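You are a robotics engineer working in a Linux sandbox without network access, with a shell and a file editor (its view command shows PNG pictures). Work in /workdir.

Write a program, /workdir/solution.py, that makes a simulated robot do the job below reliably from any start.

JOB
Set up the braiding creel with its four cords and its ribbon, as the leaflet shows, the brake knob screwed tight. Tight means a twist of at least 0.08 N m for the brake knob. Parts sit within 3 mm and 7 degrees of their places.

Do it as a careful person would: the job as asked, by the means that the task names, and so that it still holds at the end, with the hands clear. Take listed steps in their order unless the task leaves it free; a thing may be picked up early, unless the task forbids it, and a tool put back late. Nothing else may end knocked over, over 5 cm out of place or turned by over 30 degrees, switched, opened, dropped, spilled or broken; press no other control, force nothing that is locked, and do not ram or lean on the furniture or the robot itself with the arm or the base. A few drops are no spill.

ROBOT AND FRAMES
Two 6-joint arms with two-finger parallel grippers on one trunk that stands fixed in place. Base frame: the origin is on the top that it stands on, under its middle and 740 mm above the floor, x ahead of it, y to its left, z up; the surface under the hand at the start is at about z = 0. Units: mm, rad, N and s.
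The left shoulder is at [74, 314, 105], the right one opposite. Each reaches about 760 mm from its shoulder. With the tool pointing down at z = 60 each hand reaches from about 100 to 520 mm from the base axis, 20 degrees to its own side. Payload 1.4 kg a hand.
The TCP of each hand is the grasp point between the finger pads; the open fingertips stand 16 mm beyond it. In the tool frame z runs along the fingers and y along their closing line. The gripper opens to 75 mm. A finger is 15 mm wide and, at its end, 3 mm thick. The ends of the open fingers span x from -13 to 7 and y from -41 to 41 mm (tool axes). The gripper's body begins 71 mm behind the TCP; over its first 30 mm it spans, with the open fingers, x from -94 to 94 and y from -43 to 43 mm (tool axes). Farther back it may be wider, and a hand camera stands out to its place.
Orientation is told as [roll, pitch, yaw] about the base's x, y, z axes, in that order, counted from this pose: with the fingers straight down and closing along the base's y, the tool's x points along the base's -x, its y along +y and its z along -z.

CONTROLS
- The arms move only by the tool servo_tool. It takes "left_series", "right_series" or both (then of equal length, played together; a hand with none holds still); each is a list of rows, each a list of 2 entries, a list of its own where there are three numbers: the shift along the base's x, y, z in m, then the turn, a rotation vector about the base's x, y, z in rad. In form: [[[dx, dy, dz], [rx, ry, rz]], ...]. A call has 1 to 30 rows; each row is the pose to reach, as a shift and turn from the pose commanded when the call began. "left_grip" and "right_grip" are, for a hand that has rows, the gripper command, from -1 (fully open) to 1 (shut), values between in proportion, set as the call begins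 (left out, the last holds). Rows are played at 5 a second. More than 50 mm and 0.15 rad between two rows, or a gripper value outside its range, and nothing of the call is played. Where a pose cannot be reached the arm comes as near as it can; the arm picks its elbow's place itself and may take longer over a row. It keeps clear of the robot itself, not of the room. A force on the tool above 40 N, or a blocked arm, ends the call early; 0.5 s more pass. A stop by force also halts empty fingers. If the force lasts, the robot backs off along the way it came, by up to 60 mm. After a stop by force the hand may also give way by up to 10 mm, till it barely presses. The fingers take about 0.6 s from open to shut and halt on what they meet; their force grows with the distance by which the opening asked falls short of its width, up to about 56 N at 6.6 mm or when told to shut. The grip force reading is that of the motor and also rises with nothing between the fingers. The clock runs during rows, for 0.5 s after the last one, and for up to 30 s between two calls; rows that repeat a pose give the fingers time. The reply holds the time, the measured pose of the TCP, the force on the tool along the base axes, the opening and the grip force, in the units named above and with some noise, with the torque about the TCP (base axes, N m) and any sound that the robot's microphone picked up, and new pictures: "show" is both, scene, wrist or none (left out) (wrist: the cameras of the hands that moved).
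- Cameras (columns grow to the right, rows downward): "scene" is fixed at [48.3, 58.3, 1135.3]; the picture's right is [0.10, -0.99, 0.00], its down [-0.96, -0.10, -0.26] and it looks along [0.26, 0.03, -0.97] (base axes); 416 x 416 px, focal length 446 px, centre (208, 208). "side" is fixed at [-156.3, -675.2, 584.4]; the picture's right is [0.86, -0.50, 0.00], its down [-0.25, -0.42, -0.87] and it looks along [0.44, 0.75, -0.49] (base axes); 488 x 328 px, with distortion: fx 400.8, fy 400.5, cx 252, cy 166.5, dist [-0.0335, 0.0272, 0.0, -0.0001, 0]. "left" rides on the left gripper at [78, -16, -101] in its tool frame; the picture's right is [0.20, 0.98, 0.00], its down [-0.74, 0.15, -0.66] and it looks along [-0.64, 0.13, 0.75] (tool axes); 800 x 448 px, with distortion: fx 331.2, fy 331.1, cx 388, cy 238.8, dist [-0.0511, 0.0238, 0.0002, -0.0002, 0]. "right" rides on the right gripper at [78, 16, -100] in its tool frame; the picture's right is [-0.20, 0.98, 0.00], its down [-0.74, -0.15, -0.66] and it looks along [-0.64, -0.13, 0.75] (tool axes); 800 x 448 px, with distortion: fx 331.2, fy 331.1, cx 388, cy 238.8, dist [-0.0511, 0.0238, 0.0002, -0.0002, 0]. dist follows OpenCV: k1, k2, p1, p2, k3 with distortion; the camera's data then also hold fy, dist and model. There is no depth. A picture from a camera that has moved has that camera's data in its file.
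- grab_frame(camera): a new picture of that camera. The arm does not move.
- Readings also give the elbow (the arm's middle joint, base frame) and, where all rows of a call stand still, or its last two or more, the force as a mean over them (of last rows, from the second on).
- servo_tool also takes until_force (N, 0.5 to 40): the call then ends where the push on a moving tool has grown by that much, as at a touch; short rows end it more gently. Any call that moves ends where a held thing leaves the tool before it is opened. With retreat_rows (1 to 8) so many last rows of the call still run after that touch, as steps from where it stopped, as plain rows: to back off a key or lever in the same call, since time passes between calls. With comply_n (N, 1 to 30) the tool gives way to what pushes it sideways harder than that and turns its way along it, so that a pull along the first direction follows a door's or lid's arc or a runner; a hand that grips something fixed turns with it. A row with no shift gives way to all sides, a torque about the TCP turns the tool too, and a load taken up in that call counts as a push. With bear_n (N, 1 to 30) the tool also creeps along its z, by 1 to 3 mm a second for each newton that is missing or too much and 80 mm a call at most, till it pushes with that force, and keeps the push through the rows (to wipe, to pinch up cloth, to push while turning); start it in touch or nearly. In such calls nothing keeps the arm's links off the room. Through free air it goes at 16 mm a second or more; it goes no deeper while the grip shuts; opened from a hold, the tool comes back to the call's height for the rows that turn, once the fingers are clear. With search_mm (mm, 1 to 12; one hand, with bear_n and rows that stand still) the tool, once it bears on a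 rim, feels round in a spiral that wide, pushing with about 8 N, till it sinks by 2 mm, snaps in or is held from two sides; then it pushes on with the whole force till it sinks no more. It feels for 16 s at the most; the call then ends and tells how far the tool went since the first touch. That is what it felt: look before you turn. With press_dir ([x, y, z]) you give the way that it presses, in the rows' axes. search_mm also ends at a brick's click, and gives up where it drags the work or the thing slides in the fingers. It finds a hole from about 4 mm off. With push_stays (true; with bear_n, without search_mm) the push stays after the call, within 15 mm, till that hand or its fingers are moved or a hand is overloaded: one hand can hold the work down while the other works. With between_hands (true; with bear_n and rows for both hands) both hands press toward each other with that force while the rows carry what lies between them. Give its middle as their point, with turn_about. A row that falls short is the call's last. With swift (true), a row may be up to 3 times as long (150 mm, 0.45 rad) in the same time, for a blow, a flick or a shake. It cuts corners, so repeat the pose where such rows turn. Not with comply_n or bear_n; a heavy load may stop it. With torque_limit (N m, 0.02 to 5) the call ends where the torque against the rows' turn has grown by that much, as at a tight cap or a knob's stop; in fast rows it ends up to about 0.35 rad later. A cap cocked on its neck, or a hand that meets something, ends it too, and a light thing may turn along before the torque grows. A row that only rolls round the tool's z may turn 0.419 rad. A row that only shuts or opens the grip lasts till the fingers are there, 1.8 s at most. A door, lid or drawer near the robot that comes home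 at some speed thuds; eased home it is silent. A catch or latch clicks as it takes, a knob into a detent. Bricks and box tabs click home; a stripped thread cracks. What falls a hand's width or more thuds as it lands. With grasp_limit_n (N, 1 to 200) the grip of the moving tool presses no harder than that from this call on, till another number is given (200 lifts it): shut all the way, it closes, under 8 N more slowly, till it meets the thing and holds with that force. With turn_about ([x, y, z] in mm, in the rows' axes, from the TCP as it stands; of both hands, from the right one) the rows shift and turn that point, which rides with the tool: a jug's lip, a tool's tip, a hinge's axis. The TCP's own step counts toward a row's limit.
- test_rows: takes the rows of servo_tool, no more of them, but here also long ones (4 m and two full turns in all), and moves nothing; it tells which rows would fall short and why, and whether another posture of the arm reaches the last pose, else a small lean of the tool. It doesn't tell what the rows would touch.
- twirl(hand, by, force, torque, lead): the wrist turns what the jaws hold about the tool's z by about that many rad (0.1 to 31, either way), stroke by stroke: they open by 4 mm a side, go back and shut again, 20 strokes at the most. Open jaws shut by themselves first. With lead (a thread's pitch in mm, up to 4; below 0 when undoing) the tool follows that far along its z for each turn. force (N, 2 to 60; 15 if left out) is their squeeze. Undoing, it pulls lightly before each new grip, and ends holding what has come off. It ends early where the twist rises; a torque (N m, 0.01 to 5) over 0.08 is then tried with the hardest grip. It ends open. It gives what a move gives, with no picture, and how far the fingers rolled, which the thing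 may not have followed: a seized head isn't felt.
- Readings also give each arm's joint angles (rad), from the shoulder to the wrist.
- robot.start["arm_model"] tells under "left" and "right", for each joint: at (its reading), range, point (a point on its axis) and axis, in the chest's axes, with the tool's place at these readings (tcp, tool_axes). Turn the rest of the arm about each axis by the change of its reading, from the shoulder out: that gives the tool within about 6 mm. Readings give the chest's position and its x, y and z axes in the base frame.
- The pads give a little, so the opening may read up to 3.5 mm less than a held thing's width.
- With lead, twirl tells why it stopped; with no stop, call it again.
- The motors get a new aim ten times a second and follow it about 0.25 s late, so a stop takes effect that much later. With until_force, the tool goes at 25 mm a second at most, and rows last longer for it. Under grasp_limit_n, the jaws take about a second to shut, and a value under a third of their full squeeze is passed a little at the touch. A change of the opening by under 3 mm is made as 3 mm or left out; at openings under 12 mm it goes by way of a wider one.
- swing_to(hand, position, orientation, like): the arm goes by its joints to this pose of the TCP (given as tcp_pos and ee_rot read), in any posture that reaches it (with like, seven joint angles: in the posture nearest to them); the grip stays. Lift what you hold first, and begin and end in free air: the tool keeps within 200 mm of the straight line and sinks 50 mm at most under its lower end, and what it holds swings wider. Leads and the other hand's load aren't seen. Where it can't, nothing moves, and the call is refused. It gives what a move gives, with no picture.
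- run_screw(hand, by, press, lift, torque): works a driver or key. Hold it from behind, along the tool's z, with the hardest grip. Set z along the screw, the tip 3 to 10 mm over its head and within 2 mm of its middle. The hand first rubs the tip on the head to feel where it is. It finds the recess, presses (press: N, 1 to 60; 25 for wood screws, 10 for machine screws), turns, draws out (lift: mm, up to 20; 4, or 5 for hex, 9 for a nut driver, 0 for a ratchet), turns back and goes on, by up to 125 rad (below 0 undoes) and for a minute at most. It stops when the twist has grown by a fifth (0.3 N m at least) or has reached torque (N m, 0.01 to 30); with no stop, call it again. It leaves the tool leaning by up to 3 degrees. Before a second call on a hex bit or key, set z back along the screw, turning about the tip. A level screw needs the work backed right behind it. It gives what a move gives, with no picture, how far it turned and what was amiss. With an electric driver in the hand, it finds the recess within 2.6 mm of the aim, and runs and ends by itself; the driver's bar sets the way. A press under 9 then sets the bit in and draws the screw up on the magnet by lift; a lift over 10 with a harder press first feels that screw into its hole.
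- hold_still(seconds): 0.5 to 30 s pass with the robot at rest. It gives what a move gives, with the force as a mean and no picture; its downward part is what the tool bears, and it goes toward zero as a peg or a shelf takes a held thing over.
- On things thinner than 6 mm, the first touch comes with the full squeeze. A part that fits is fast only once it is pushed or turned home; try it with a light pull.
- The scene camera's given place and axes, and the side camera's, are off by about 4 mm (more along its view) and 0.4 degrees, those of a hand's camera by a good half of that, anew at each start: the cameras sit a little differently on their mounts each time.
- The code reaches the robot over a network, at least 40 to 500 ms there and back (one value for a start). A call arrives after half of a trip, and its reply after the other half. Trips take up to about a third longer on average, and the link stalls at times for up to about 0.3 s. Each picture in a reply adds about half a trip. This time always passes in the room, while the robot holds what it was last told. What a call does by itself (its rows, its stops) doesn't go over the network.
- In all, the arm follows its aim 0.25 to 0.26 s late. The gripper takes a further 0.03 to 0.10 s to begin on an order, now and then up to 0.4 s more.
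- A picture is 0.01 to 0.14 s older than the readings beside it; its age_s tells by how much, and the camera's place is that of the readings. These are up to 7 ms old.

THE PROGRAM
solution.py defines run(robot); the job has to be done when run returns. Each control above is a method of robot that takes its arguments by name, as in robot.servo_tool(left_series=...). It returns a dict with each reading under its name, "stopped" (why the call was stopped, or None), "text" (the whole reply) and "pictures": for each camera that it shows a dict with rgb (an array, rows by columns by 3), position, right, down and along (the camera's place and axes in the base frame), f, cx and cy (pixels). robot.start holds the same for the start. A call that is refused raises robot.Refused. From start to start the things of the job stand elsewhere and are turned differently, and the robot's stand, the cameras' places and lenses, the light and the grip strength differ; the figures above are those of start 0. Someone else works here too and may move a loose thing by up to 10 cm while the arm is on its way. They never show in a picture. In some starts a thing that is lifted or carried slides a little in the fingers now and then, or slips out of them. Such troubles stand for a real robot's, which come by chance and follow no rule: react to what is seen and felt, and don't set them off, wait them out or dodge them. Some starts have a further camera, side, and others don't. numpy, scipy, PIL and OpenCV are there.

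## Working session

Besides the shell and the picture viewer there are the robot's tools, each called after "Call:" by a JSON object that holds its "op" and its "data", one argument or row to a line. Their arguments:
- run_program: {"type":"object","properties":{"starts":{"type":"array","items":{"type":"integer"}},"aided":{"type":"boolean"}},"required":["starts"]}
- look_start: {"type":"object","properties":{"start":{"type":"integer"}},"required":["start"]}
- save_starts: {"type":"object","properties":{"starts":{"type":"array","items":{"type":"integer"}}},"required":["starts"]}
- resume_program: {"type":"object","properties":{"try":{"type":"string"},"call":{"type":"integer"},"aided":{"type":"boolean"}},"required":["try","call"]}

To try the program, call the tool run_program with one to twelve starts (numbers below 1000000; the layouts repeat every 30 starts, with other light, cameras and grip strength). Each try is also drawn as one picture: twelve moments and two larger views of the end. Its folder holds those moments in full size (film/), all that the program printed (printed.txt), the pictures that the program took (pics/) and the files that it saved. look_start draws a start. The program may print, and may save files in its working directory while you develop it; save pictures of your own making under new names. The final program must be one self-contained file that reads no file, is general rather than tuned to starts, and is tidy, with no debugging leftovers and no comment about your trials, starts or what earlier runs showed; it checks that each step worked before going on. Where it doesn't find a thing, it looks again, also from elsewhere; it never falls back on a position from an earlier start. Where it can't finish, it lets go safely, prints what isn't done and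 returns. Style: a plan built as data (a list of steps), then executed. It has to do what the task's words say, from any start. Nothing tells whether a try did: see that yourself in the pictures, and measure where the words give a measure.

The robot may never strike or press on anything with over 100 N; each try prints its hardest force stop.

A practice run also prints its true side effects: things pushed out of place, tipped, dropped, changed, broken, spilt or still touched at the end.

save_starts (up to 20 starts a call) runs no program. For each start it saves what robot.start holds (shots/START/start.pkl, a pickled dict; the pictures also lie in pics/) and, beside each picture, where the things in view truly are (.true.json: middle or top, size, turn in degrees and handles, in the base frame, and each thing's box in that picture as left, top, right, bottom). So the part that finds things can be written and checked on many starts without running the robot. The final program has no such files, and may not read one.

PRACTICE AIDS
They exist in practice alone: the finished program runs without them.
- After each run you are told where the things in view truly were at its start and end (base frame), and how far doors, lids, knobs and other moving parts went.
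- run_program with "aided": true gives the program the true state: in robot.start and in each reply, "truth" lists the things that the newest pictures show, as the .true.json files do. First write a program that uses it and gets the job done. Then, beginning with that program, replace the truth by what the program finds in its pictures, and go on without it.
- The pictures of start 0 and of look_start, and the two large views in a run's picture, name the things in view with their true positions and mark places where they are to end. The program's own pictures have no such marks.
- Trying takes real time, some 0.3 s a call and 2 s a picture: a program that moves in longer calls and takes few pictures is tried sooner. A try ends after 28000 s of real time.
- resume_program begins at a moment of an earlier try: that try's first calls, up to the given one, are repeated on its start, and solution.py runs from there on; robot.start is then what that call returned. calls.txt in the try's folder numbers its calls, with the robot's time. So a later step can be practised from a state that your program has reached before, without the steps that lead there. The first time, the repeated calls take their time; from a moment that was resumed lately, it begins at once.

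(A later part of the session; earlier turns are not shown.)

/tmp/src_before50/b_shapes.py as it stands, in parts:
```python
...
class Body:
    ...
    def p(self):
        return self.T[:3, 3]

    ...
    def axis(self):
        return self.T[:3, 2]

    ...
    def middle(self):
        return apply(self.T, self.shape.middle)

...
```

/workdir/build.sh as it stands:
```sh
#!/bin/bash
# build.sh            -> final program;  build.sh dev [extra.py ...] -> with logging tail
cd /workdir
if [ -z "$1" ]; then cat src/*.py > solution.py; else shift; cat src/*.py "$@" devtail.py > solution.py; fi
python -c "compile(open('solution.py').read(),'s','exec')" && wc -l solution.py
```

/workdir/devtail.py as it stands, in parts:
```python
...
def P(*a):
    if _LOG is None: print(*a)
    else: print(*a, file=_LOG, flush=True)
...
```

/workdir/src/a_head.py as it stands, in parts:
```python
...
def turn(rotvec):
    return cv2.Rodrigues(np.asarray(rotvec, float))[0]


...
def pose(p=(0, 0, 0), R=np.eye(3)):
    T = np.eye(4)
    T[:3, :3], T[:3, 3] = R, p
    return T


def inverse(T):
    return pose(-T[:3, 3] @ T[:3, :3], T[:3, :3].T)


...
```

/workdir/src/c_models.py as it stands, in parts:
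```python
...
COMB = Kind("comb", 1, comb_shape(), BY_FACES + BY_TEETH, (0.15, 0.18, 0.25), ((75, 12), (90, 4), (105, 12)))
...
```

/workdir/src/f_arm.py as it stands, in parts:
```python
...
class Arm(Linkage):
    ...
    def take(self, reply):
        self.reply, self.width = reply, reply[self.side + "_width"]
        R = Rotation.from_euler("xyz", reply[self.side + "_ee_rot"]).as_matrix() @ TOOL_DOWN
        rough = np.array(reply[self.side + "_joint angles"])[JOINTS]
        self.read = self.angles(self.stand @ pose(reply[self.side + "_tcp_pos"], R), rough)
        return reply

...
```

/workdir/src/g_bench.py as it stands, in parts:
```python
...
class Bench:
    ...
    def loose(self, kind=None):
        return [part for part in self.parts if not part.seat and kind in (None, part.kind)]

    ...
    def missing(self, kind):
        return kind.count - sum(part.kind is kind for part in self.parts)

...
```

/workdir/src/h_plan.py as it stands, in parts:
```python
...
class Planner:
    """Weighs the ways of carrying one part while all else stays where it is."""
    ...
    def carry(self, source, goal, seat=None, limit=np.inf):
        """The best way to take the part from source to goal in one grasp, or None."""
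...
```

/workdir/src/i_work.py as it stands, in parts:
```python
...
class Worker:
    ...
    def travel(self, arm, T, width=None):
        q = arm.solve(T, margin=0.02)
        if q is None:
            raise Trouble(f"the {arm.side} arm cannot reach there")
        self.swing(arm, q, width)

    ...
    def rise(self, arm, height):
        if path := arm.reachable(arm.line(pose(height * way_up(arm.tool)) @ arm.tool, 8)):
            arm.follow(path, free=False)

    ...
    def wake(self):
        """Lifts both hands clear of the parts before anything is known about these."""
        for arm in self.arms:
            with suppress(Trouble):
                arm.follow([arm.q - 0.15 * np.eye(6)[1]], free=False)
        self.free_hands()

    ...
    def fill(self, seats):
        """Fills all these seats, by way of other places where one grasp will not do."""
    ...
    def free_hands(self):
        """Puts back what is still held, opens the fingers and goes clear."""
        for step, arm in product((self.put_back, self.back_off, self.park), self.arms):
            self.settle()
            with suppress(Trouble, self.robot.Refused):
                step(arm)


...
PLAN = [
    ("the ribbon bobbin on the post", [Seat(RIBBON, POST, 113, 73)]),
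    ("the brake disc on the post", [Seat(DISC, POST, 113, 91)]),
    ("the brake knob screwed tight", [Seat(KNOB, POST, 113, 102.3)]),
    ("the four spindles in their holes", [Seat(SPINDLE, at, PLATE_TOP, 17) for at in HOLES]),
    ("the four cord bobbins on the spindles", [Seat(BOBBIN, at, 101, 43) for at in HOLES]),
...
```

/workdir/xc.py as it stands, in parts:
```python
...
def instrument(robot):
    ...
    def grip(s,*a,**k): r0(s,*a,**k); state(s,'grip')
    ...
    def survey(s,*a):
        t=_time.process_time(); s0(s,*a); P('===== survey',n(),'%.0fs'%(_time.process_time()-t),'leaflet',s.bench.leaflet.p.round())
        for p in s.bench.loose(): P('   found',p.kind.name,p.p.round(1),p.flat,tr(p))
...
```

```bash
cd /workdir && cat src/i_work.py
```

```text
# ---------------------------------------------------------------- handling parts

PARKED = (1.2, -0.4, 1.8, 0)
OUTLOOKS = {
    "left": [(0, -0.8, 2.05, 0), (0.4, -0.8, 2.05, -1), (0, -0.4, 1.8, 0.5), (-0.5, -0.1, 1.55, 0),
             (0.2, -0.1, 1.55, -0.7), (0.15, 0.2, 1.3, 0)],
    "right": [(-0.4, -0.4, 1.8, 0), (-0.5, -0.8, 2.05, 0.6), (-0.8, -0.8, 2.05, 0), (-0.8, -0.1, 1.55, 0),
              (-0.4, 0.2, 1.3, 0), (0, -0.3, 1.7, 0)]}
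SQUEEZE, TWIST_SQUEEZE = 28, 22
THREAD_START, PITCH, STROKE, TIGHT = 110, 1.25, 1.7, 0.14
FEELERS = [(0, 0), (0, 0), (2.4, 0), (-2.4, 0), (0, 2), (0, -2), (0, 0), (3, 2), (-3, -2), (3, -2), (-3, 2),
           (5, 0), (-5, 0)]       # offsets between the fingers and along their closing line
DIP = [(-4, 0.12, 10), (-4, 0.12, 0), (3.5, 0.12, 0), (3, 0, -9)]      # the comb's shift, tilt and height at its slot
NOOKS = np.array([(x, y, 20.0) for y in (40, 270, -190, -420) for x in (125, -110)])


class Worker:
    def __init__(self, robot, seats):
        self.robot, self.bench = robot, Bench(robot.start["pictures"]["scene"], seats)
        self.arms = [Arm(robot, side, self.bench.stand) for side in ("left", "right")]
        self.carry, self.first_grasp, self.last_view, self.tried = None, None, None, set()

    # ---- getting about

    def swing(self, arm, q, width=None):
        for other in self.arms:
            if other is not arm and other.tool[2, 3] < 400 and abs(other.q[0] + PARKED[0]) > 0.1:
                self.park(other)
        arm.follow(plan_way(self.bench, arm, q, round(max(width or 0, arm.width))) or [q], width=width)

    def park(self, arm):
        q = arm.posture(*PARKED)
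        if np.abs(q - arm.q).max() > 0.1:
            arm.follow(plan_way(self.bench, arm, q, round(arm.width)))

    def travel(self, arm, T, width=None):
        q = arm.solve(T, margin=0.02)
        if q is None:
            raise Trouble(f"the {arm.side} arm cannot reach there")
        self.swing(arm, q, width)

    def close_in(self, arm, goal, tolerance):
        """Corrects the tool's place until it is that near to the goal."""
        for _ in range(3):
            if np.linalg.norm(gap(arm.tool, goal)[:3] * (1, 1, 0.6)) > tolerance:
                arm.go(goal)

    def rise(self, arm, height):
        if path := arm.reachable(arm.line(pose(height * way_up(arm.tool)) @ arm.tool, 8)):
            arm.follow(path, free=False)

    def settle(self):
        """After a stop the rows of both arms count from wherever these came to rest."""
        for arm in self.arms if any(arm.stopped for arm in self.arms) else []:
            with suppress(self.robot.Refused):
                arm.settle_aim()

    def wake(self):
        """Lifts both hands clear of the parts before anything is known about these."""
        for arm in self.arms:
            with suppress(Trouble):
                arm.follow([arm.q - 0.15 * np.eye(6)[1]], free=False)
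        self.free_hands()

    # ---- finding the parts

    def peer(self, target, count):
        """Close views of a place."""
        views = []
        for arm, q in plan_vantages(self.bench, self.arms, self.last_view, target, count):
            self.swing(arm, q)
            views.append(self.bench.look(arm))
        return views

    def outlook(self):
        """Views of the whole table."""
        views = []
        for arm in self.arms:
            for posture in OUTLOOKS[arm.side]:
                self.swing(arm, arm.posture(*posture), 75)
                views.append(self.bench.look(arm))
            self.park(arm)
        self.last_view = copy(views[-1])
        views.append(self.bench.overview(self.robot.grab_frame(camera="scene")["pictures"]["scene"]))
        return [view for view in views if view.placed]

    def strays(self, views):
        """The topmost parts that were fitted but that these views do not show in their places."""
        def covered(part):
            return any(np.hypot(*(other.p - part.p)[:2]) < 8 and other.p[2] > part.p[2] for other in self.bench.parts)

        marks = {part: sum(view.support([part], self.bench.bodies) for view in views)
                 for part in self.bench.parts if part.seat and not covered(part)}
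        return [part for part, (borne, count) in marks.items() if borne < 0.35 * count - 5]

    def gather(self, views, area):
        """Looks in these views for the parts still missing; a doubtful or fallen one is looked at from near."""
        bench, search = self.bench, Search(views, self.bench.bodies)
        for first_pass, kind in product((True, False), KINDS):
            likely = [seat.T for seat in bench.empty(bench.seats) if seat.kind is kind and seat in self.tried]
            likely += [COMB_STORE] * (kind is COMB)
            doubts = 0
            for lead in search.leads(kind, bench.missing(kind) + 7, area, likely) if bench.missing(kind) else []:
                credit = search.credit(lead)
                plain = credit > 0.56 and lead.flat and lead.axis[2] > 0.99
                if not bench.missing(kind) or credit < 0.28 or doubts > 3 or (first_pass and not plain):
                    continue
                if not plain:
                    near = Search(self.peer(lead.middle, 3), bench.bodies)
                    around = lead.middle[:2, None] + (-50, 50)
                    leads = near.leads(kind, 5, around, [lead.T] * lead.flat) if near.views else []
                    if not leads or near.credit(leads[0]) < 0.45:
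                        doubts += 1
                        continue
                    lead = leads[0]
                bench.parts.append(lead)
                search.explain(lead)

    def survey(self):
        """Finds all parts that are not in their places, if need be by going over the table bit by bit."""
        bench, views = self.bench, self.outlook()
        bench.parts = [part for part in bench.parts if part.seat]
        bench.follow_base(views)
        bench.find_leaflet(views[1::2])
        self.gather(views, TABLE)
        while strays := self.strays(views):
            bench.parts = [part for part in bench.parts if part not in strays]
            self.gather(views, TABLE)
        for nook in NOOKS:
            if any(map(bench.missing, KINDS)):
                self.gather(self.peer(nook, 3) + views[-1:], nook[:2, None] + (-125, 125))

    def inspect(self):
        """A last look at the whole creel."""
        if self.strays(self.peer(np.array([0, 0, 70.0]), 3)):
            raise Trouble("a part has left its place")

    # ---- taking and putting down

    def take(self, carry):
        """Shuts the fingers on the part."""
        arm, part, bench = carry.arm, carry.part, self.bench
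        part.T, self.carry = carry.source, carry
        firm = firmness((5, 5, 1), (0.003, 0.003, 0.05)) if part.flat else firmness(2.5, 0.06)
        ways = [(0, firm + firmness(1.2, 1), CLOSE[3:]), (0.08, firm, CLOSE[3:]), (0.1, firm, CLOSE),
                (0.16, firm, (14, 9, *CLOSE))]

        def grasping(height=0.0):
            tool = part.T @ inverse(carry.grasp)
            return pose(height * way_up(tool)) @ tool

        def sight():
            view, guess = bench.look(arm), part.T
            if view.support([part], bench.bodies)[1] < 18:      # it is hidden from here: the grip will tell
                return
            share = bench.relocate(part, view, guess, ways)
            if share < 0.4 or apart(part.kind, part.T, guess) > (9 if view.placed else 16):
                raise Trouble(f"the {part.kind.name} is not where it was")

        self.travel(arm, grasping(HOVER), approach(bench, part, grasping(), carry.width, HOVER)[0])
        sight()
        self.close_in(arm, grasping(HOVER), 2.5)
        arm.go(grasping(4), step=8)
        sight()
        arm.go(grasping())
        self.close_in(arm, grasping(), 1.2)
        arm.grip(0, grasp_limit_n=SQUEEZE)
        if all(abs(arm.width - width + 1) > 4 for _, _, width in part.kind.pinches):
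            raise Trouble(f"the fingers did not close on the {part.kind.name}")
        arm.held, carry.width = part, arm.width + 1
        arm.grasp = self.first_grasp = inverse(arm.tool) @ part.T
        self.regard(arm)
        self.first_grasp = arm.grasp

    def check_hold(self, arm):
        if abs(arm.width - self.carry.width + 1) > 4:
            raise Trouble(f"the {self.carry.part.kind.name} has left the fingers")

    def regard(self, arm):
        """Looks at how the part lies in the fingers, in which it may slide."""
        view, part = self.bench.look(arm), arm.held
        self.check_hold(arm)
        guess, tool, stood = part.T, view.T @ inverse(arm.mount), self.carry.source[2, 2] > 0.999
        firm = firmness((0.6, 0.6, 3), 0.004) if stood else firmness(2, 0.04)
        ways = [(0, firm, CLOSE[3:]), (0.03, firm, CLOSE), (0.12, firmness(4, 0.12), CLOSE)]
        best = (0.3, guess)
        for slid in (0, 10, 20):
            if best[0] < 0.5:
                expected = raised(tool @ self.first_grasp, -slid)
                part.T = expected if slid else guess
                share = self.bench.relocate(part, view, expected, ways) - 0.1 * (slid > 0)
                best = max(best, (share, part.T), key=lambda option: option[0])
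        part.T = best[1]
        if stood:       # its distance from the camera is vague, but it can only have slid downward
            level, ray = way_level(tool), unit(part.middle - view.p)
            off = level @ (apply(tool, PINCH) - apply(part.T @ inverse(self.first_grasp), PINCH))
            part.T = pose(ray * np.clip(off * (ray @ level) / ((ray @ level) ** 2 + 0.06), -4, 4)) @ part.T
        arm.grasp = inverse(tool) @ part.T

    @staticmethod
    def holding(arm, T, foot):
        """The tool pose that holds the part over T with its foot at that height."""
        return raised(T, foot - T[2, 3]) @ inverse(arm.grasp)

    @staticmethod
    def foot(arm):
        return (arm.tool @ arm.grasp)[2, 3]

    def let_go(self, arm):
        part = arm.held
        arm.grip(self.carry.opening)
        arm.held = None
        self.rise(arm, HOVER)
        return part, self.bench.look(arm)

    def set_down(self, arm, T):
        self.rise(arm, 24)
        self.travel(arm, self.holding(arm, T, T[2, 3] + 20))
        self.regard(arm)
        arm.go(self.holding(arm, T, T[2, 3] - 2), step=4, free=False)
        arm.held.T, arm.held.flat = T, True
        part, view = self.let_go(arm)
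        part.T = resting_poses(part)[0]
        if self.bench.locate(part, view, RESTING) < 0.42:
            raise Trouble(f"the {part.kind.name} did not stay where it was put")

    # ---- fitting parts into their places

    def dip(self, arm, T, seat):
        """Dips one end of the comb into its slot, draws it against the slot's end and lowers the other."""
        end = -1 if arm.grasp[2, 0] > 0 else 1
        for shift, tilt, height in DIP:
            tilted = T @ pose(end * shift * X, turn(end * tilt * Y))
            arm.go(self.holding(arm, tilted, seat.entry + height), step=3, free=False)

    def enter(self, arm, T, seat, depth):
        """Lowers the part that far into its seat; where it lands on the rim, it is lifted and tried a little aside."""
        self.tried.add(seat)
        self.rise(arm, 24)
        self.travel(arm, self.holding(arm, T, seat.entry + 14))
        self.regard(arm)
        arm.go(self.holding(arm, T, seat.entry + 9), step=4)
        for feeler in FEELERS:
            aimed = pose(feeler[0] * way_level(arm.tool) + feeler[1] * cross(Z, way_level(arm.tool))) @ T
            arm.go(self.holding(arm, aimed, seat.entry + 6), step=4)
            self.regard(arm)
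            if seat.kind is COMB:
                self.dip(arm, aimed, seat)
            else:
                for height in (4, 2):
                    arm.go(self.holding(arm, aimed, seat.entry + height), step=4)
                arm.go(self.holding(arm, aimed, seat.entry - depth - 3), step=3, free=False)
            held = arm.tool @ arm.grasp
            if held[2, 3] < seat.entry - depth - 1.4 * (seat.kind is BOBBIN):     # a bobbin may wedge on the tip
                # A seat draws the hand toward its middle, but a bobbin tips in the fingers and pushes it off.
                off = (held - aimed)[:2, 3] * (1.3 if seat.kind is BOBBIN else 0)
                arm.grasp = inverse(arm.tool) @ pose((*T[:2, 3] + off, held[2, 3]), held[:3, :3])
                return
            self.rise(arm, 10)
        raise Trouble(f"the {seat.kind.name} does not go in")

    def confirm(self, part, view, seat):
        """Checks by the picture that the part has come to rest in its seat."""
        for views in (lambda: [view], lambda: self.peer(seat.T[:3, 3], 2)):
            part.T, seen = self.carry.goal, views()
            fit([(v, part) for v in seen], {part: firmness((1, 1, 3), 0.01)}, self.bench.bodies, CLOSE)
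            if max(v.share(part, self.bench.bodies) for v in seen) > 0.42 and seat.holds(part):
                part.T, part.seat = self.carry.goal, seat
                return
        raise Trouble(f"the {part.kind.name} does not sit in its place")

    def lower(self, arm, T, seat):
        """Lowers a part that has entered its seat; where it cocks, the hand first goes back over the middle."""
        for _ in range(8):
            before = self.foot(arm)
            if np.hypot(*(arm.tool @ arm.grasp - T)[:2, 3]) > 2:
                arm.go(self.holding(arm, T, before + 1), free=False)
            foot = max(before - 12, seat.home - 1.5)
            arm.go(self.holding(arm, T, foot), step=4, free=False)
            blocked = self.foot(arm) > foot + 7
            if blocked and self.foot(arm) < seat.entry - 22:
                return arm.go(arm.tool, free=False)     # it binds in the fingers, and slides home once let go
            if foot < seat.home:
                return
            if blocked:
                break
        raise Trouble(f"the {seat.kind.name} binds")

    def press_home(self, arm, T, seat):
        """Pushes a spindle down until it sinks no more: let go any higher, it would rebound out of its hole."""
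        for depth in (5, 8):
            before = self.foot(arm)
            arm.go(self.holding(arm, T, seat.home - depth), step=3, free=False)
            if self.foot(arm) > before - 0.7:
                break
        if self.foot(arm) > seat.home + 2.8:
            raise Trouble(f"the {seat.kind.name} binds in its hole")

    def insert(self, arm, T, seat):
        self.enter(arm, T, seat, 6)
        self.lower(arm, T, seat)
        if seat.kind is SPINDLE:
            self.press_home(arm, T, seat)
        arm.held.T = T
        self.confirm(*self.let_go(arm), seat)

    def sweep(self, arm, T, end, pitch=0.0, **options):
        """Turns the tool toward that angle about the knob, which stands at T; returns where it then stands."""
        start = gap(arm.tool, T @ inverse(arm.grasp))[5]
        angles = np.linspace(start, end, int(abs(end - start) / 0.125) + 2)[1:]
        poses = [T @ pose(pitch * (a - start) / (2 * np.pi) * Z, turn(a * Z)) @ inverse(arm.grasp) for a in angles]
        arm.trace(poses, least=0.3, free=False, **options)
        return raised(T, pitch * (gap(arm.tool, T @ inverse(arm.grasp))[5] - start) / (2 * np.pi))

    def screw(self, arm, T, seat):
        """Turns the knob down its stud until it stops; it is tight when a fresh grip meets that stop at once."""
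        knob, started = arm.held, seat.holds(arm.held)
        if not started:
            self.enter(arm, T, seat, seat.entry - THREAD_START - 1.6)
        knob.T, arm.held = knob.T if started else raised(T, THREAD_START - seat.home), None
        try:
            for stroke in range(18):
                knob.T = self.sweep(arm, knob.T, -STROKE, PITCH * (knob.p[2] > seat.home), torque_limit=TIGHT)
                arm.grip(self.carry.opening)
                if stroke % 3 == 0:
                    self.bench.look(arm)
                self.sweep(arm, knob.T, STROKE)
                arm.grip(0, grasp_limit_n=TWIST_SQUEEZE)
                self.check_hold(arm)
            raise Trouble("the knob does not get tight")
        except Stop as stop:
            if "torque" not in str(stop):
                raise
        arm.grip(self.carry.opening)
        self.rise(arm, HOVER)
        self.settle()
        self.confirm(knob, self.bench.look(arm), seat)
        if stroke or not started:
            knob.seat = None

    def fill(self, seats):
        """Fills all these seats, by way of other places where one grasp will not do."""
        for _ in range(4 * len(seats) + 1):
            for seat, part in product(seats, self.bench.loose()):
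                if seat.holds(part) and part.kind is not KNOB:
                    part.seat = seat
            if not self.bench.empty(seats):
                return
            if not self.bench.loose(seats[0].kind):
                raise Trouble(f"no {seats[0].kind.name} is to be seen")
            carry = plan_next(self.bench, self.arms, self.bench.empty(seats))
            self.bench.setbacks.update(carry.traits)
            self.take(carry)
            if not carry.seat:
                self.set_down(carry.arm, carry.goal)
            elif carry.part.kind is KNOB:
                self.screw(carry.arm, carry.goal, carry.seat)
            else:
                self.insert(carry.arm, carry.goal, carry.seat)
            self.bench.setbacks.subtract(carry.traits)
        raise Trouble("the parts do not get to their places")

    # ---- after trouble

    def put_back(self, arm):
        if arm.held:
            arm.grip(0)
            self.check_hold(arm)
            self.set_down(arm, self.carry.source)

    def back_off(self, arm):
        arm.held = None
        if self.carry and arm is self.carry.arm and arm.tool[2, 3] < CRUISE:
            arm.grip(max(self.carry.opening, arm.width))
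            self.rise(arm, 50)

    def free_hands(self):
        """Puts back what is still held, opens the fingers and goes clear."""
        for step, arm in product((self.put_back, self.back_off, self.park), self.arms):
            self.settle()
            with suppress(Trouble, self.robot.Refused):
                step(arm)


# ---------------------------------------------------------------- the job

ATTEMPTS = 12
PLAN = [
    ("the ribbon bobbin on the post", [Seat(RIBBON, POST, 113, 73)]),
    ("the brake disc on the post", [Seat(DISC, POST, 113, 91)]),
    ("the brake knob screwed tight", [Seat(KNOB, POST, 113, 102.3)]),
    ("the four spindles in their holes", [Seat(SPINDLE, at, PLATE_TOP, 17) for at in HOLES]),
    ("the four cord bobbins on the spindles", [Seat(BOBBIN, at, 101, 43) for at in HOLES]),
    ("the comb in its slot", [Seat(COMB, SLOT, RAIL_TOP, 33)]),
]


def run(robot):
    worker = Worker(robot, [seat for _, seats in PLAN for seat in seats])
    worker.wake()
    for _ in range(ATTEMPTS):
        try:
            worker.survey()
            if worker.bench.loose() or any(map(worker.bench.missing, KINDS)):
                for _, seats in PLAN:
                    worker.fill(seats)
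                worker.inspect()
            break
        except (Trouble, robot.Refused) as trouble:
            print(f"Looking again: {trouble}")
        finally:
            worker.free_hands()
    left = [name for name, seats in PLAN if worker.bench.empty(seats)]
    print("Not done: " + "; ".join(left) if left else "The creel is set up.")
```

```bash
cd /workdir && cat t81.py && cat xs3.py && cat xc.py && cat devtail.py && cat t62.py && cat replay.py && cat t72.py
```

```text
# a fallen comb: plans
from t64 import *
def case3(n,x,y,az,tilt=0):
    w,B=layout(n); B.parts=[]
    for _,ss in PLAN[:5]:
        for s in ss: p=Part(s.kind,s.T); p.seat=s; B.parts.append(p)
    T=lying(COMB,np.array([x,y]),np.radians(az))
    if tilt: 
        m=apply(T,COMB.shape.middle); T=pose(m+27*abs(np.sin(np.radians(tilt)))*Z,turn(np.radians(tilt)*cross(T[:3,2],Z)))@pose(-m)@T
    B.parts.append(Part(COMB,T)); return w,B,PLAN[5][1]
if __name__=='__main__':
  for args in eval(sys.argv[1]):
        w,B,seats=case3(*args); s=str(args); t=time.time()
        try:
            for k in range(6):
                if not B.empty(seats): break
                c=plan_next(B,w.arms,B.empty(seats)); s+=' | '+showc(c); o=ways(w,B,c)
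                if any(o): s+=' ##'+str(o)
            else: s+=' ## LOOP'
        except Trouble as e: s+=' ## '+str(e)
        print(s,'%.0fs'%(time.time()-t),flush=True)

def main(robot):
    instrument(robot)
    w=Worker(robot,[s for _,ss in PLAN for s in ss]); B=w.bench; w.wake(); w.survey()
    k0=int(robot.start['left_tcp_pos'][0]*10); rng=np.random.default_rng(k0)
    seats={ss[0].kind:ss for _,ss in PLAN}
    for kind in KINDSEQ:
        if not B.loose(kind): print('lost',kind.name); continue
        part=min(B.loose(kind),key=lambda p:np.linalg.norm(p.p)); pl=Planner(B,w.arms,part); c=None
        for _ in range(60):
            spot=np.array([rng.uniform(-110,20),rng.uniform(-260,-130)]); sl=rng.uniform(*SLANT)
            T=pose((*spot,rng.uniform(55,90)),turn(rng.uniform(0,6.3)*Z)@turn(sl*Y))
            if c:=pl.carry(part.T,T,None,8): break
        if not c: print('no drop for',kind.name); continue
        try:
            w.take(c); w.rise(c.arm,24); w.travel(c.arm,c.goal@inverse(c.grasp)); c.arm.grip(75); c.arm.held=None; w.rise(c.arm,40)
        except Trouble as e: P('=== droptrouble',e)
        w.free_hands(); note=kind.name
        for attempt in range(5):
            try:
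                w.survey()
                ts=[t for t in truth_parts(robot,robot.truth) if t.kind is kind]
                fallen=[p for p in B.loose(kind) if p.axis[2]<0.993]
                note+=' [%s missing %d]'%(' '.join('%s t%.0f'%(p.middle.round().astype(int),np.degrees(np.arccos(np.clip(p.axis[2],-1,1)))) for p in fallen),B.missing(kind))
                for _ in range(5):
                    fallen=[p for p in B.loose(kind) if p.axis[2]<0.993]
                    if not fallen: break
                    others=[p for p in B.loose(kind) if p not in fallen]
                    for p in others: p.seat=True
                    try: c=plan_next(B,w.arms,seats[kind])
                    finally:
                        for p in others: p.seat=None
                    B.setbacks[c.traits[0]]+=1; w.take(c); w.set_down(c.arm,c.goal); B.setbacks[c.traits[0]]-=1; note+=' carry'
                break
            except Trouble as e: note+=' !'+str(e)[-32:]
            finally: w.free_hands()
        P('=== CYCLE',note); print(note)
KINDSEQ=[KNOB]*5+[DISC,RIBBON]; SLANT=(1.1,2.0)

HT={'spindle':84,'comb':54,'cord bobbin':50,'ribbon bobbin':18,'brake disc':11,'brake knob':21}
TK={'creel spindle':SPINDLE,'guide comb':COMB,'cord bobbin':BOBBIN,'ribbon bobbin':RIBBON,'brake disc':DISC,'brake knob':KNOB}
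K3=np.repeat([1,1e3],3)
def truth_parts(robot,T=None):
    t=[t for t in robot.start['truth'] if t['name']=='creel base'][0]; S=inverse(pose([*t['centre'][:2],0],turn(np.radians(t['yaw'])*Z))); out=[]
    for t in T or robot.start['truth']:
        if t['name'] in TK:
            k=TK[t['name']]; p=Part(k,S@pose(t['centre'],turn(np.radians(t['yaw'])*Z))@pose(-HT[k.name]/2*Z)); p.t=t; out.append(p)
    return out
def showc(c):
    f=lambda T:np.degrees(c.arm.solve(T@inverse(c.grasp),margin=-1)[5]).round()
    return '%s %s t%d p%d r%d/%d c%.1f %s>%s%s'%(c.part.kind.name,c.arm.side[0].upper(),np.degrees(np.arctan2(-c.grasp[0,2],-c.grasp[2,2])).round(),c.width,f(c.source),f(c.goal),c.cost,c.source[:3,3].round().astype(int),c.goal[:3,3].round().astype(int),' seat' if c.seat else '')
def instrument(robot):
    global plan_next
    n=lambda:'#%d'%(len(robot.log)-1)
    def tr(part):
        if not robot.truth: return ''
        c=[p for p in truth_parts(robot,robot.truth) if p.kind is part.kind]
        if not c: return ''
        p=min(c,key=lambda p:np.linalg.norm(p.middle-part.middle)); return 'err %s tilt %s/%.0f'%((apply(part.T,HT[part.kind.name]/2*Z)-apply(p.T,HT[p.kind.name]/2*Z)).round(1),p.t['tilt'],np.degrees(np.arccos(np.clip(part.axis[2],-1,1))))
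    p0=Arm.picture
    def picture(s):
        v=p0(s); v.T0=v.T; v.n=len(robot.log)-1; return v
    Arm.picture=picture
    l0=Bench.look
    def look(s,arm):
        v=l0(s,arm); P(' look',arm.side[0],n(),'' if v.placed else 'UNPLACED',(gap(v.T,v.T0)*K3).round(1),'%.0f/%d'%tuple(v.support(s.fixtures,s.bodies)),('held %.0f/%d '%tuple(v.support([arm.held],s.bodies))+str(arm.held.p.round(1))+tr(arm.held)) if arm.held else ''); return v
    Bench.look=look
    c0=Bench.locate
    def locate(s,part,*a,**k):
        T=part.T; r=c0(s,part,*a,**k); P('  locate',part.kind.name,'%.2f'%r,(gap(part.T,T)*K3).round(1),part.p.round(1),tr(part)); return r
    Bench.locate=locate
    def state(arm,t):
        r=arm.reply; h=arm.side; P('    ',n(),t,'F',r[h+'_contact_force'],'M',r[h+'_moment'],'w',r[h+'_width'],r[h+'_finger_force'],'' if not arm.held else (arm.tool@arm.grasp)[:3,3].round(1))
    g0=Arm.trace
    def trace(s,Ts,*a,**k):
        try: g0(s,Ts,*a,**k)
        finally: state(s,'%s %s'%('slide' if k.get('press') else 'miss',(gap(s.tool,Ts[-1])*K3).round(1)))
    Arm.trace=trace
    e0=Worker.enter
    def enter(s,arm,T,seat,depth):
        a=len(robot.log)
        try: e0(s,arm,T,seat,depth)
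        finally: P('=== entered',n(),seat.kind.name,'calls',len(robot.log)-a,'inject',getattr(s.carry,'inj',np.zeros(3)).round(1))
    Worker.enter=enter
    rg0=Worker.regard
    rng=np.random.default_rng(int(robot.start['left_tcp_pos'][0]*10))
    def regard(s,arm):
        rg0(s,arm); arm.held.T=arm.tool@arm.grasp; P('  regard',arm.held.p.round(1),tr(arm.held))
        if INJECT and s.carry.seat and np.hypot(*(arm.held.p[:2]-s.carry.seat.T[:2,3]))<12 and s.carry.part.kind is not KNOB:
            if not hasattr(s.carry,'inj'): s.carry.inj=rng.choice([-1,1])*rng.uniform(*INJ)*way_level(arm.tool)+rng.uniform(-1.2,1.2)*arm.tool[:3,1]
            arm.grasp=inverse(arm.tool)@pose(s.carry.inj)@arm.tool@arm.grasp
    Worker.regard=regard
    r0=Arm.grip
    def grip(s,*a,**k): r0(s,*a,**k); state(s,'grip')
    Arm.grip=grip
    n0=plan_next
    def plan_next(*a):
        t=_time.process_time(); c=n0(*a); P('=====',n(),showc(c),'%.0fs'%(_time.process_time()-t)); return c
    s0=Worker.survey
    def survey(s,*a):
        t=_time.process_time(); s0(s,*a); P('===== survey',n(),'%.0fs'%(_time.process_time()-t),'leaflet',s.bench.leaflet.p.round())
        for p in s.bench.loose(): P('   found',p.kind.name,p.p.round(1),p.flat,tr(p))
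    Worker.survey=survey
    st0=Worker.strays
    def strays(s,views):
        P('  seated',' '.join('%s %.0f/%d'%(p.kind.name[-6:],*sum(v.support([p],s.bench.bodies) for v in views)) for p in s.bench.parts if p.seat)); return st0(s,views)
    Worker.strays=strays
    le0=Search.leads
    def leads(s,kind,*a,**k):
        r=le0(s,kind,*a,**k); P('  leads',kind.name,len(s.views),' '.join('%.2f%s t%.0f'%(s.credit(p),p.middle.round().astype(int),np.degrees(np.arccos(np.clip(p.axis[2],-1,1)))) for p in r[:kind.count+2])); return r
    Search.leads=leads
    t0=Trouble.__init__
    def tinit(s,*a): t0(s,*a); P('===== TROUBLE',n(),*a)
    Trouble.__init__=tinit
    return state
def main(robot):
    instrument(robot); _run(robot)
ATTEMPTS=7; INJECT=False; INJ=(1.8,3.5)


import pickle, traceback, time as _time
np.set_printoptions(precision=3, suppress=True, linewidth=200)
_LOG = open('dev.txt', 'w') if 'OFFLINE' not in globals() else None
def P(*a):
    if _LOG is None: print(*a)
    else: print(*a, file=_LOG, flush=True)
def _slim(r):
    if not isinstance(r, dict): return r
    r = dict(r)
    if 'pictures' in r: r['pictures'] = {k: {a: b for a, b in p.items() if a != 'rgb'} for k, p in r['pictures'].items()}
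    return r
class Proxy:
    def __init__(s, robot):
        s.r = robot; s.start = robot.start; s.Refused = robot.Refused; s.log = [('start', {}, _slim(robot.start))]; s.truth = robot.start.get('truth')
    def __getattr__(s, name):
        def call(**kw):
            try: rep = getattr(s.r, name)(**kw)
            except s.Refused as e:
                s.log.append((name, kw, str(e))); P('REFUSED', name, e); raise
            s.log.append((name, kw, _slim(rep)))
            if rep.get('truth'): s.truth = rep['truth']
            extra = [l for l in rep.get('text', '').split('\n') if not l.startswith(('left_', 'right_', 'chest', 'time', 'left joints', 'right joints'))]
            if name != 'grab_frame' and (extra or rep.get('stopped')): P('  #%d %s:' % (len(s.log) - 1, name), ' | '.join(extra)[:400], rep.get('stopped'))
            return rep
        return call
_run = globals().get('run')
def run(robot):
    px = Proxy(robot); t = _time.process_time()
    try: (globals().get('main') or _run)(px)
    except Exception:
        P(traceback.format_exc()); print(traceback.format_exc()[-600:])
    finally:
        P('cpu %.0f s, %d calls' % (_time.process_time() - t, len(px.log) - 1))
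        if _LOG is not None: pickle.dump(px.log, open('log.pkl', 'wb'))
# replays a run with the present solution.py up to a call; prints the log
import sys
from replay import *
G=load(['solution.py']); play(G,sys.argv[1],int(sys.argv[2]))
import glob,pickle,cv2,numpy as np,os,sys
from montage import mont
class Refused(Exception): pass
class End(BaseException): pass
def rundir(run): return sorted(glob.glob(f'/workdir/runs/{run}*'))[-1]
class Replay:
    Refused=Refused
    def __init__(s,run,stop=None):
        s.dir=rundir(run); s.L=pickle.load(open(s.dir+'/log.pkl','rb')); s.i=0; s.stop=stop; s.files={}
        for cam in ('left','right','scene','side'):
            F=sorted(glob.glob(f'{s.dir}/pics/*_{cam}.png'),key=lambda f:int(os.path.basename(f).split('_')[0]))
            I=[i for i,l in enumerate(s.L) if isinstance(l[2],dict) and cam in l[2].get('pictures',{})]
            if len(F)!=len(I): print('pictures',cam,len(F),len(I))
            s.files.update({(i,cam):f for i,f in zip(I,F)})
        s.start=s.get(0)
    def get(s,i):
        r=s.L[i][2]
        if isinstance(r,str): raise Refused(r)
        r=dict(r); r['pictures']={k:{**p,'rgb':cv2.imread(s.files[i,k])[...,::-1].copy()} for k,p in r.get('pictures',{}).items()}
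        return r
    def __getattr__(s,name):
        def call(**kw):
            s.i+=1
            if s.i>=len(s.L) or (s.stop and s.i>s.stop): raise End()
            if s.L[s.i][0]!=name or s.L[s.i][1].get('show')!=kw.get('show'): print('DIVERGED at',s.i,s.L[s.i][0],name); raise End()
            return s.get(s.i)
        return call
def load(files):
    G={'OFFLINE':1}
    for f in files: exec(compile(open(f).read(),f,'exec'),G)
    return G
def play(G,run,stop=None):
    R=G['_R']=Replay(run,stop)
    try: G['run'](R)
    except End: pass
    return R
def draw(view,bodies,others=(),k=1,box=None,gamma=.7,label=None):
    im=np.clip(getattr(view,'raw',view.rgb),0,255); im=(255*(im/255)**gamma).astype(np.uint8)[...,::-1]
    x0,y0,x1,y1=[int(v) for v in box] if box is not None else (0,0,*view.size)
    x0=max(x0,0);y0=max(y0,0)
    im=cv2.resize(np.ascontiguousarray(im[y0:y1,x0:x1]),None,fx=k,fy=k,interpolation=cv2.INTER_CUBIC)
    for i,b in enumerate(bodies):
        _,uv,_=view.outline(b,others)
        for u in (uv-[x0,y0]+.5)*k-.5: cv2.circle(im,tuple((u*16).round().astype(int)),12 if k>1.5 else 6,[(0,255,0),(255,0,255),(0,255,255),(255,255,0)][i%4],-1,cv2.LINE_AA,4)
    if label is not None: cv2.putText(im,str(label),(4,16),0,.5,(0,255,255),1,cv2.LINE_AA)
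    return im
def keepraw(G):
    V=G['View']; i0=V.__init__
    def init(s,p): i0(s,p); s.raw=p['rgb']; s.n=G['_R'].i if '_R' in G else 0
    V.__init__=init
# follow_base with the present solution.py on first surveys
import sys,time
from replay import *
G=load(['solution.py']); G['P']=lambda *a: None
s0=G['stride']
def st(a,b):
    r=s0(a,b)
    if sys._getframe(1).f_code.co_name=='follow_base': print(sys.argv[1],'stride %.2f'%r,(G['gap'](a,b)*G['K3']).round(1),sys._getframe(1).f_locals['borne']/sys._getframe(1).f_locals['count']); raise End()
    return r
G['stride']=st
play(G,sys.argv[1],60)
```

```bash
cd /workdir && ./build.sh dev xc.py && (timeout 400 python t81.py "[(14,114,-337,0),(3,30,-330,180),(7,30,-300,170,15),(20,100,-330,10,15)]" > /tmp/a.txt 2>&1 &) ; cd /workdir && cat t64.py | head -40; grep -n "survey\|TROUBLE" runs/054_start449/dev.txt | head -20; sleep 100; cat /tmp/a.txt
```

```text
1970 solution.py
# random fallen parts in the saved layouts: plans all carries and checks each way
from t63 import *
def ways(w,B,c):
    arm=c.arm; tool=c.source@inverse(c.grasp); arm.held=None; c.part.T=c.source; out=[]
    def leg(q0,q1,width):
        put(arm,q0,width)
        try: path=plan_way(B,arm,q1,round(width))
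        except Trouble: return 'NOWAY'
        pts=hand_points(round(width))
        if arm.held: pts=np.vstack([pts,apply(arm.grasp,c.part.shape.creases[::6,:3])])
        r=np.array([(*B.room(apply(arm.tool_at(q),pts),arm.held),arm.own_room(q,round(width))) for q in path]).min(axis=0)
        return 'tight%s'%r.round() if r[0]<0 or r[1]<1.5 or r[2]<3 else ''
    park=arm.posture(*PARKED); S=lambda T:arm.solve(T,margin=.02)
    op=approach(B,c.part,tool,c.width,HOVER)[0]
    qs=[S(pose(HOVER*way_up(tool))@tool),S(pose(24*way_up(tool))@tool),S(raised(c.goal,(c.seat.entry+14-c.goal[2,3]) if c.seat else 20)@inverse(c.grasp))]
    g=c.goal@inverse(c.grasp); qs.append(S(pose(HOVER*way_up(g))@g))
    if any(q is None for q in qs): return ['UNREACH%s'%[q is None for q in qs]]
    out.append(leg(park,qs[0],op)); arm.held,arm.grasp=c.part,c.grasp
    out.append(leg(qs[1],qs[2],c.width)); arm.held=None
    c.part.T,c.part.seat=(c.goal,c.seat)
    if not c.seat: c.part.T=resting_poses(c.part)[0] if c.part.kind is not KNOB else pose((*c.goal[:2,3],9)) if c.goal[2,2]>.8 else resting_poses(c.part)[0]
    out.append(leg(qs[3],park,c.opening))
    return out
def case(seed):
    rng=np.random.default_rng(seed); n=int(rng.integers(30)); w,B=layout(n)
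    step=int(rng.choice([0,1,2,3,3,3,3,3,4,4,4])); seats=PLAN[step][1]; kind=seats[0].kind
    for _,ss in PLAN[:step]:
        B.parts=[p for p in B.parts if p.kind is not ss[0].kind]
        for x in ss: p=Part(x.kind,x.T); p.seat=x; B.parts.append(p)
    B.parts=[p for p in B.parts if p.kind is not kind]
    for x in seats[:-1]: p=Part(x.kind,x.T); p.seat=x; B.parts.append(p)
    for _ in range(500):
        xy=np.array([rng.uniform(-200,200),rng.uniform(-30,400) if step>2 else rng.uniform(-430,80)]); az=rng.uniform(0,6.3)
        T=lying(kind,xy,az) if kind is SPINDLE or (kind in (BOBBIN,KNOB) and rng.random()<.6) else pose((*xy,ground(xy[None])[0]))
        pts=apply(T,kind.shape.creases[:,:3]); g=ground(pts[:,:2])
        if clearance(pts,B.bodies)>-0.6 and pts[:,2].min()>-1 and g.min()==g.max() and min(np.linalg.norm(xy-a.pivots[0,:2]) for a in w.arms)>90: break
    B.parts.append(Part(kind,T)); return w,B,seats,'%d L%d %s %s az%d z%.0f'%(seed,n,kind.name[-7:],B.parts[-1].middle.round().astype(int),np.degrees(az),T[2,2])
if __name__=='__main__':
  for seed in (range(int(sys.argv[1]),int(sys.argv[2])) if ',' not in sys.argv[1] else eval(sys.argv[1])):
    w,B,seats,s=case(seed); t=time.time()
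20:===== survey #33 33s leaflet [190.  -0.  -0.]
266:===== TROUBLE #210 the left arm was stopped: stopped in row 21 (left hand): the torque grew by the amount asked; the commanded pose is now the measured one
291:===== TROUBLE #224 the left arm was stopped: stopped in row 3 (left hand): the torque grew by the amount asked; the commanded pose is now the measured one
499:===== TROUBLE #345 the cord bobbin binds
526:===== survey #383 17s leaflet [191.  -0.  -0.]
734:===== TROUBLE #501 the right arm was stopped: stopped in row 6 (right hand): the held thing left the tool; the commanded pose is now the measured one
737:===== TROUBLE #504 the comb has left the fingers
846:===== survey #684 69s leaflet [190.  -0.  -0.]
847:===== TROUBLE #684 no comb is to be seen
935:===== survey #823 63s leaflet [191.  -0.  -0.]
936:===== TROUBLE #823 no comb is to be seen
1036:===== survey #984 67s leaflet [191.  -0.  -0.]
1037:===== TROUBLE #984 no comb is to be seen
1133:===== survey #1137 64s leaflet [190.  -0.  -0.]
1134:===== TROUBLE #1137 no comb is to be seen
1250:===== survey #1325 70s leaflet [190.  -0.  -0.]
1251:===== TROUBLE #1325 no comb is to be seen
(14, 114, -337, 0) | coR t98 p47 r15/86 c8.3>[ -88 -147] az-30 | coR t-52 p47 r-105/60 c7.8>[ -65 -205] az176 | coL t8 p8 r-73/40 c0.7 15s
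(3, 30, -330, 180) | coR t-52 p47 r6/97 c7.1>[  -5 -205] az90 | coR t16 p8 r34/50 c0.5 2s
(7, 30, -300, 170, 15) | coR t-42 p47 r37/61 c5.4>[ -65 -205] az105 | coR t24 p8 r5/60 c0.7 2s
(20, 100, -330, 10, 15) | coR t88 p47 r6/-89 c8.2>[ -42 -173] az150 | coL t-52 p47 r35/82 c7.0>[ -65 -205] az-93 | coL t16 p8 r18/45 c0.3 15s
```

```bash
cd /workdir && cat > xs5.py <<'EOF'

def main(robot):
    instrument(robot)
    w=Worker(robot,[s for _,ss in PLAN for s in ss]); B=w.bench; w.wake(); w.survey()
    k0=int(robot.start['left_tcp_pos'][0]*10); rng=np.random.default_rng(k0); seats=PLAN[5][1]
    for cycle in range(CYCLES):
        parts=[p for p in B.parts if p.kind is COMB]
        if not parts: print('lost'); break
        part=parts[0]; part.seat=None; pl=Planner(B,w.arms,part); c=None
        for _ in range(60):
            spot=np.array([rng.uniform(-90,110),rng.uniform(-340,-130)])
            T=pose((*spot,rng.uniform(45,80)),turn(rng.uniform(0,6.3)*Z)@turn(rng.uniform(-.4,.4)*X)@turn(rng.uniform(-.3,.3)*Y))
            if c:=pl.carry(part.T,T,None,8): break
        if not c: print('no drop'); break
        try:
            w.take(c); w.rise(c.arm,30); w.travel(c.arm,c.goal@inverse(c.grasp)); c.arm.grip(75); c.arm.held=None; w.rise(c.arm,40)
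        except Trouble as e: P('=== droptrouble',e)
        w.free_hands(); note='comb'
        for attempt in range(4):
            try:
                w.survey()
                note+=' [%s missing %d]'%(' '.join('%s t%.0f'%(p.middle.round().astype(int),np.degrees(np.arccos(np.clip(p.axis[2],-1,1)))) for p in B.loose(COMB)),B.missing(COMB))
                w.fill(seats); note+=' OK'
                break
            except Trouble as e: note+=' !'+str(e)[-32:]
            finally: w.free_hands()
        P('=== CYCLE',note); print(note)
        if 'OK' not in note: break
CYCLES=2
EOF
./build.sh dev xc.py xs5.py
```

```text
1999 solution.py
```

Call:
{"op": "run_program", "data": {
  "starts": [421,423],
  "aided": true
}}

```text
start 421: the program ran to its end; ended at 654 s after 248 calls; force stops 0; side effects: none; picture: runs/055_start421/film.png
truly, at the start (base frame, mm): creel base middle [340.0, 160.0, 61.0], turned 0.0 degrees; creel spindle middle [380.0, 360.0, 52.0], turned -90.0 degrees; cord bobbin middle [412.0, 479.0, 34.0], turned 107.0 degrees; creel spindle middle [379.0, 268.0, 51.0], turned -69.0 degrees; cord bobbin middle [204.0, 355.0, 34.0], turned 113.0 degrees; creel spindle middle [481.0, 446.0, 51.0], turned 150.0 degrees; cord bobbin middle [278.0, 449.0, 34.0], turned -174.0 degrees; creel spindle middle [360.0, 42.0, 51.0], turned 120.0 degrees; cord bobbin middle [295.0, 300.0, 34.0], turned -90.0 degrees; ribbon bobbin middle [452.0, -292.0, 18.0], turned -42.0 degrees; brake disc middle [242.0, -262.0, 15.0], turned 12.0 degrees; guide comb middle [410.0, -175.0, 36.0], turned -90.0 degrees; brake knob middle [303.0, -311.0, 20.0], turned -46.0 degrees; napkin middle [275.0, 663.0, 19.0], its own corners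 [[280.0, 776.0, 1.0], [317.0, 684.0, 1.0], [235.0, 569.0, 1.0], [190.0, 722.0, 1.0]], 33% lying open; blue work board middle [340.0, 100.0, 13.0], turned -90.0 degrees; leaflet middle [622.0, 85.0, 133.0], turned -87.0 degrees
truly, at the end (base frame, mm): creel base middle [340.0, 160.0, 61.0], turned 0.0 degrees; creel spindle middle [380.0, 360.0, 52.0], turned -90.0 degrees; cord bobbin middle [412.0, 479.0, 34.0], turned 107.0 degrees; creel spindle middle [379.0, 268.0, 51.0], turned -69.0 degrees; cord bobbin middle [204.0, 355.0, 34.0], turned 113.0 degrees; creel spindle middle [481.0, 446.0, 51.0], turned 150.0 degrees; cord bobbin middle [278.0, 449.0, 34.0], turned -174.0 degrees; creel spindle middle [360.0, 42.0, 51.0], turned 120.0 degrees; cord bobbin middle [295.0, 300.0, 34.0], turned -90.0 degrees; ribbon bobbin middle [452.0, -292.0, 18.0], turned -42.0 degrees; brake disc middle [242.0, -262.0, 15.0], turned 12.0 degrees; guide comb middle [341.0, 107.0, 60.0], turned -180.0 degrees; brake knob middle [303.0, -311.0, 20.0], turned -46.0 degrees; napkin middle [275.0, 663.0, 19.0], its own corners [[280.0, 776.0, 1.0], [317.0, 684.0, 1.0], [235.0, 569.0, 1.0], [190.0, 722.0, 1.0]], 33% lying open
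comb [[  -2 -271   20] t74 missing 0] OK
comb [[ -34 -164   13] t89 missing 0] OK

start 423: the program ran to its end; ended at 976 s after 346 calls; force stops 0; side effects: none; picture: runs/055_start423/film.png
truly, at the start (base frame, mm): creel base middle [375.0, 104.0, 61.0], turned 2.0 degrees; creel spindle middle [593.0, 439.0, 10.0], turned 58.0 degrees; cord bobbin middle [458.0, 442.0, 34.0], turned 62.0 degrees; creel spindle middle [378.0, 235.0, 51.0], turned 100.0 degrees; cord bobbin middle [269.0, 429.0, 34.0], turned -82.0 degrees; creel spindle middle [543.0, 359.0, 42.0], turned 31.0 degrees; cord bobbin middle [241.0, 280.0, 34.0], turned 116.0 degrees; creel spindle middle [455.0, -14.0, 51.0], turned 14.0 degrees; cord bobbin middle [316.0, 276.0, 34.0], turned 39.0 degrees; ribbon bobbin middle [445.0, -324.0, 18.0], turned 3.0 degrees; brake disc middle [338.0, -326.0, 15.0], turned -30.0 degrees; guide comb middle [457.0, -228.0, 36.0], turned -88.0 degrees; brake knob middle [426.0, -260.0, 20.0], turned -88.0 degrees; blue work board middle [377.0, 44.0, 13.0], turned -88.0 degrees; napkin middle [325.0, 613.0, 19.0], its own corners [[330.0, 726.0, 1.0], [367.0, 634.0, 1.0], [284.0, 519.0, 1.0], [240.0, 672.0, 1.0]], 33% lying open; leaflet middle [677.0, 45.0, 133.0], turned -90.0 degrees
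truly, at the end (base frame, mm): creel base middle [375.0, 104.0, 61.0], turned 2.0 degrees; creel spindle middle [593.0, 439.0, 10.0], turned 58.0 degrees; cord bobbin middle [458.0, 443.0, 34.0], turned 62.0 degrees; creel spindle middle [378.0, 235.0, 51.0], turned 100.0 degrees; cord bobbin middle [269.0, 429.0, 34.0], turned -82.0 degrees; creel spindle middle [543.0, 359.0, 42.0], turned 31.0 degrees; cord bobbin middle [241.0, 280.0, 34.0], turned 116.0 degrees; creel spindle middle [455.0, -14.0, 51.0], turned 14.0 degrees; cord bobbin middle [316.0, 276.0, 34.0], turned 39.0 degrees; ribbon bobbin middle [445.0, -324.0, 18.0], turned 3.0 degrees; brake disc middle [338.0, -326.0, 15.0], turned -30.0 degrees; guide comb middle [377.0, 51.0, 60.0], turned -178.0 degrees; brake knob middle [426.0, -260.0, 20.0], turned -88.0 degrees; napkin middle [325.0, 613.0, 19.0], its own corners [[330.0, 726.0, 1.0], [367.0, 634.0, 1.0], [284.0, 519.0, 1.0], [240.0, 672.0, 1.0]], 33% lying open
comb [[  -7 -236   13] t90 missing 0] OK
comb [[  27 -221   13] t89 missing 0] OK
```

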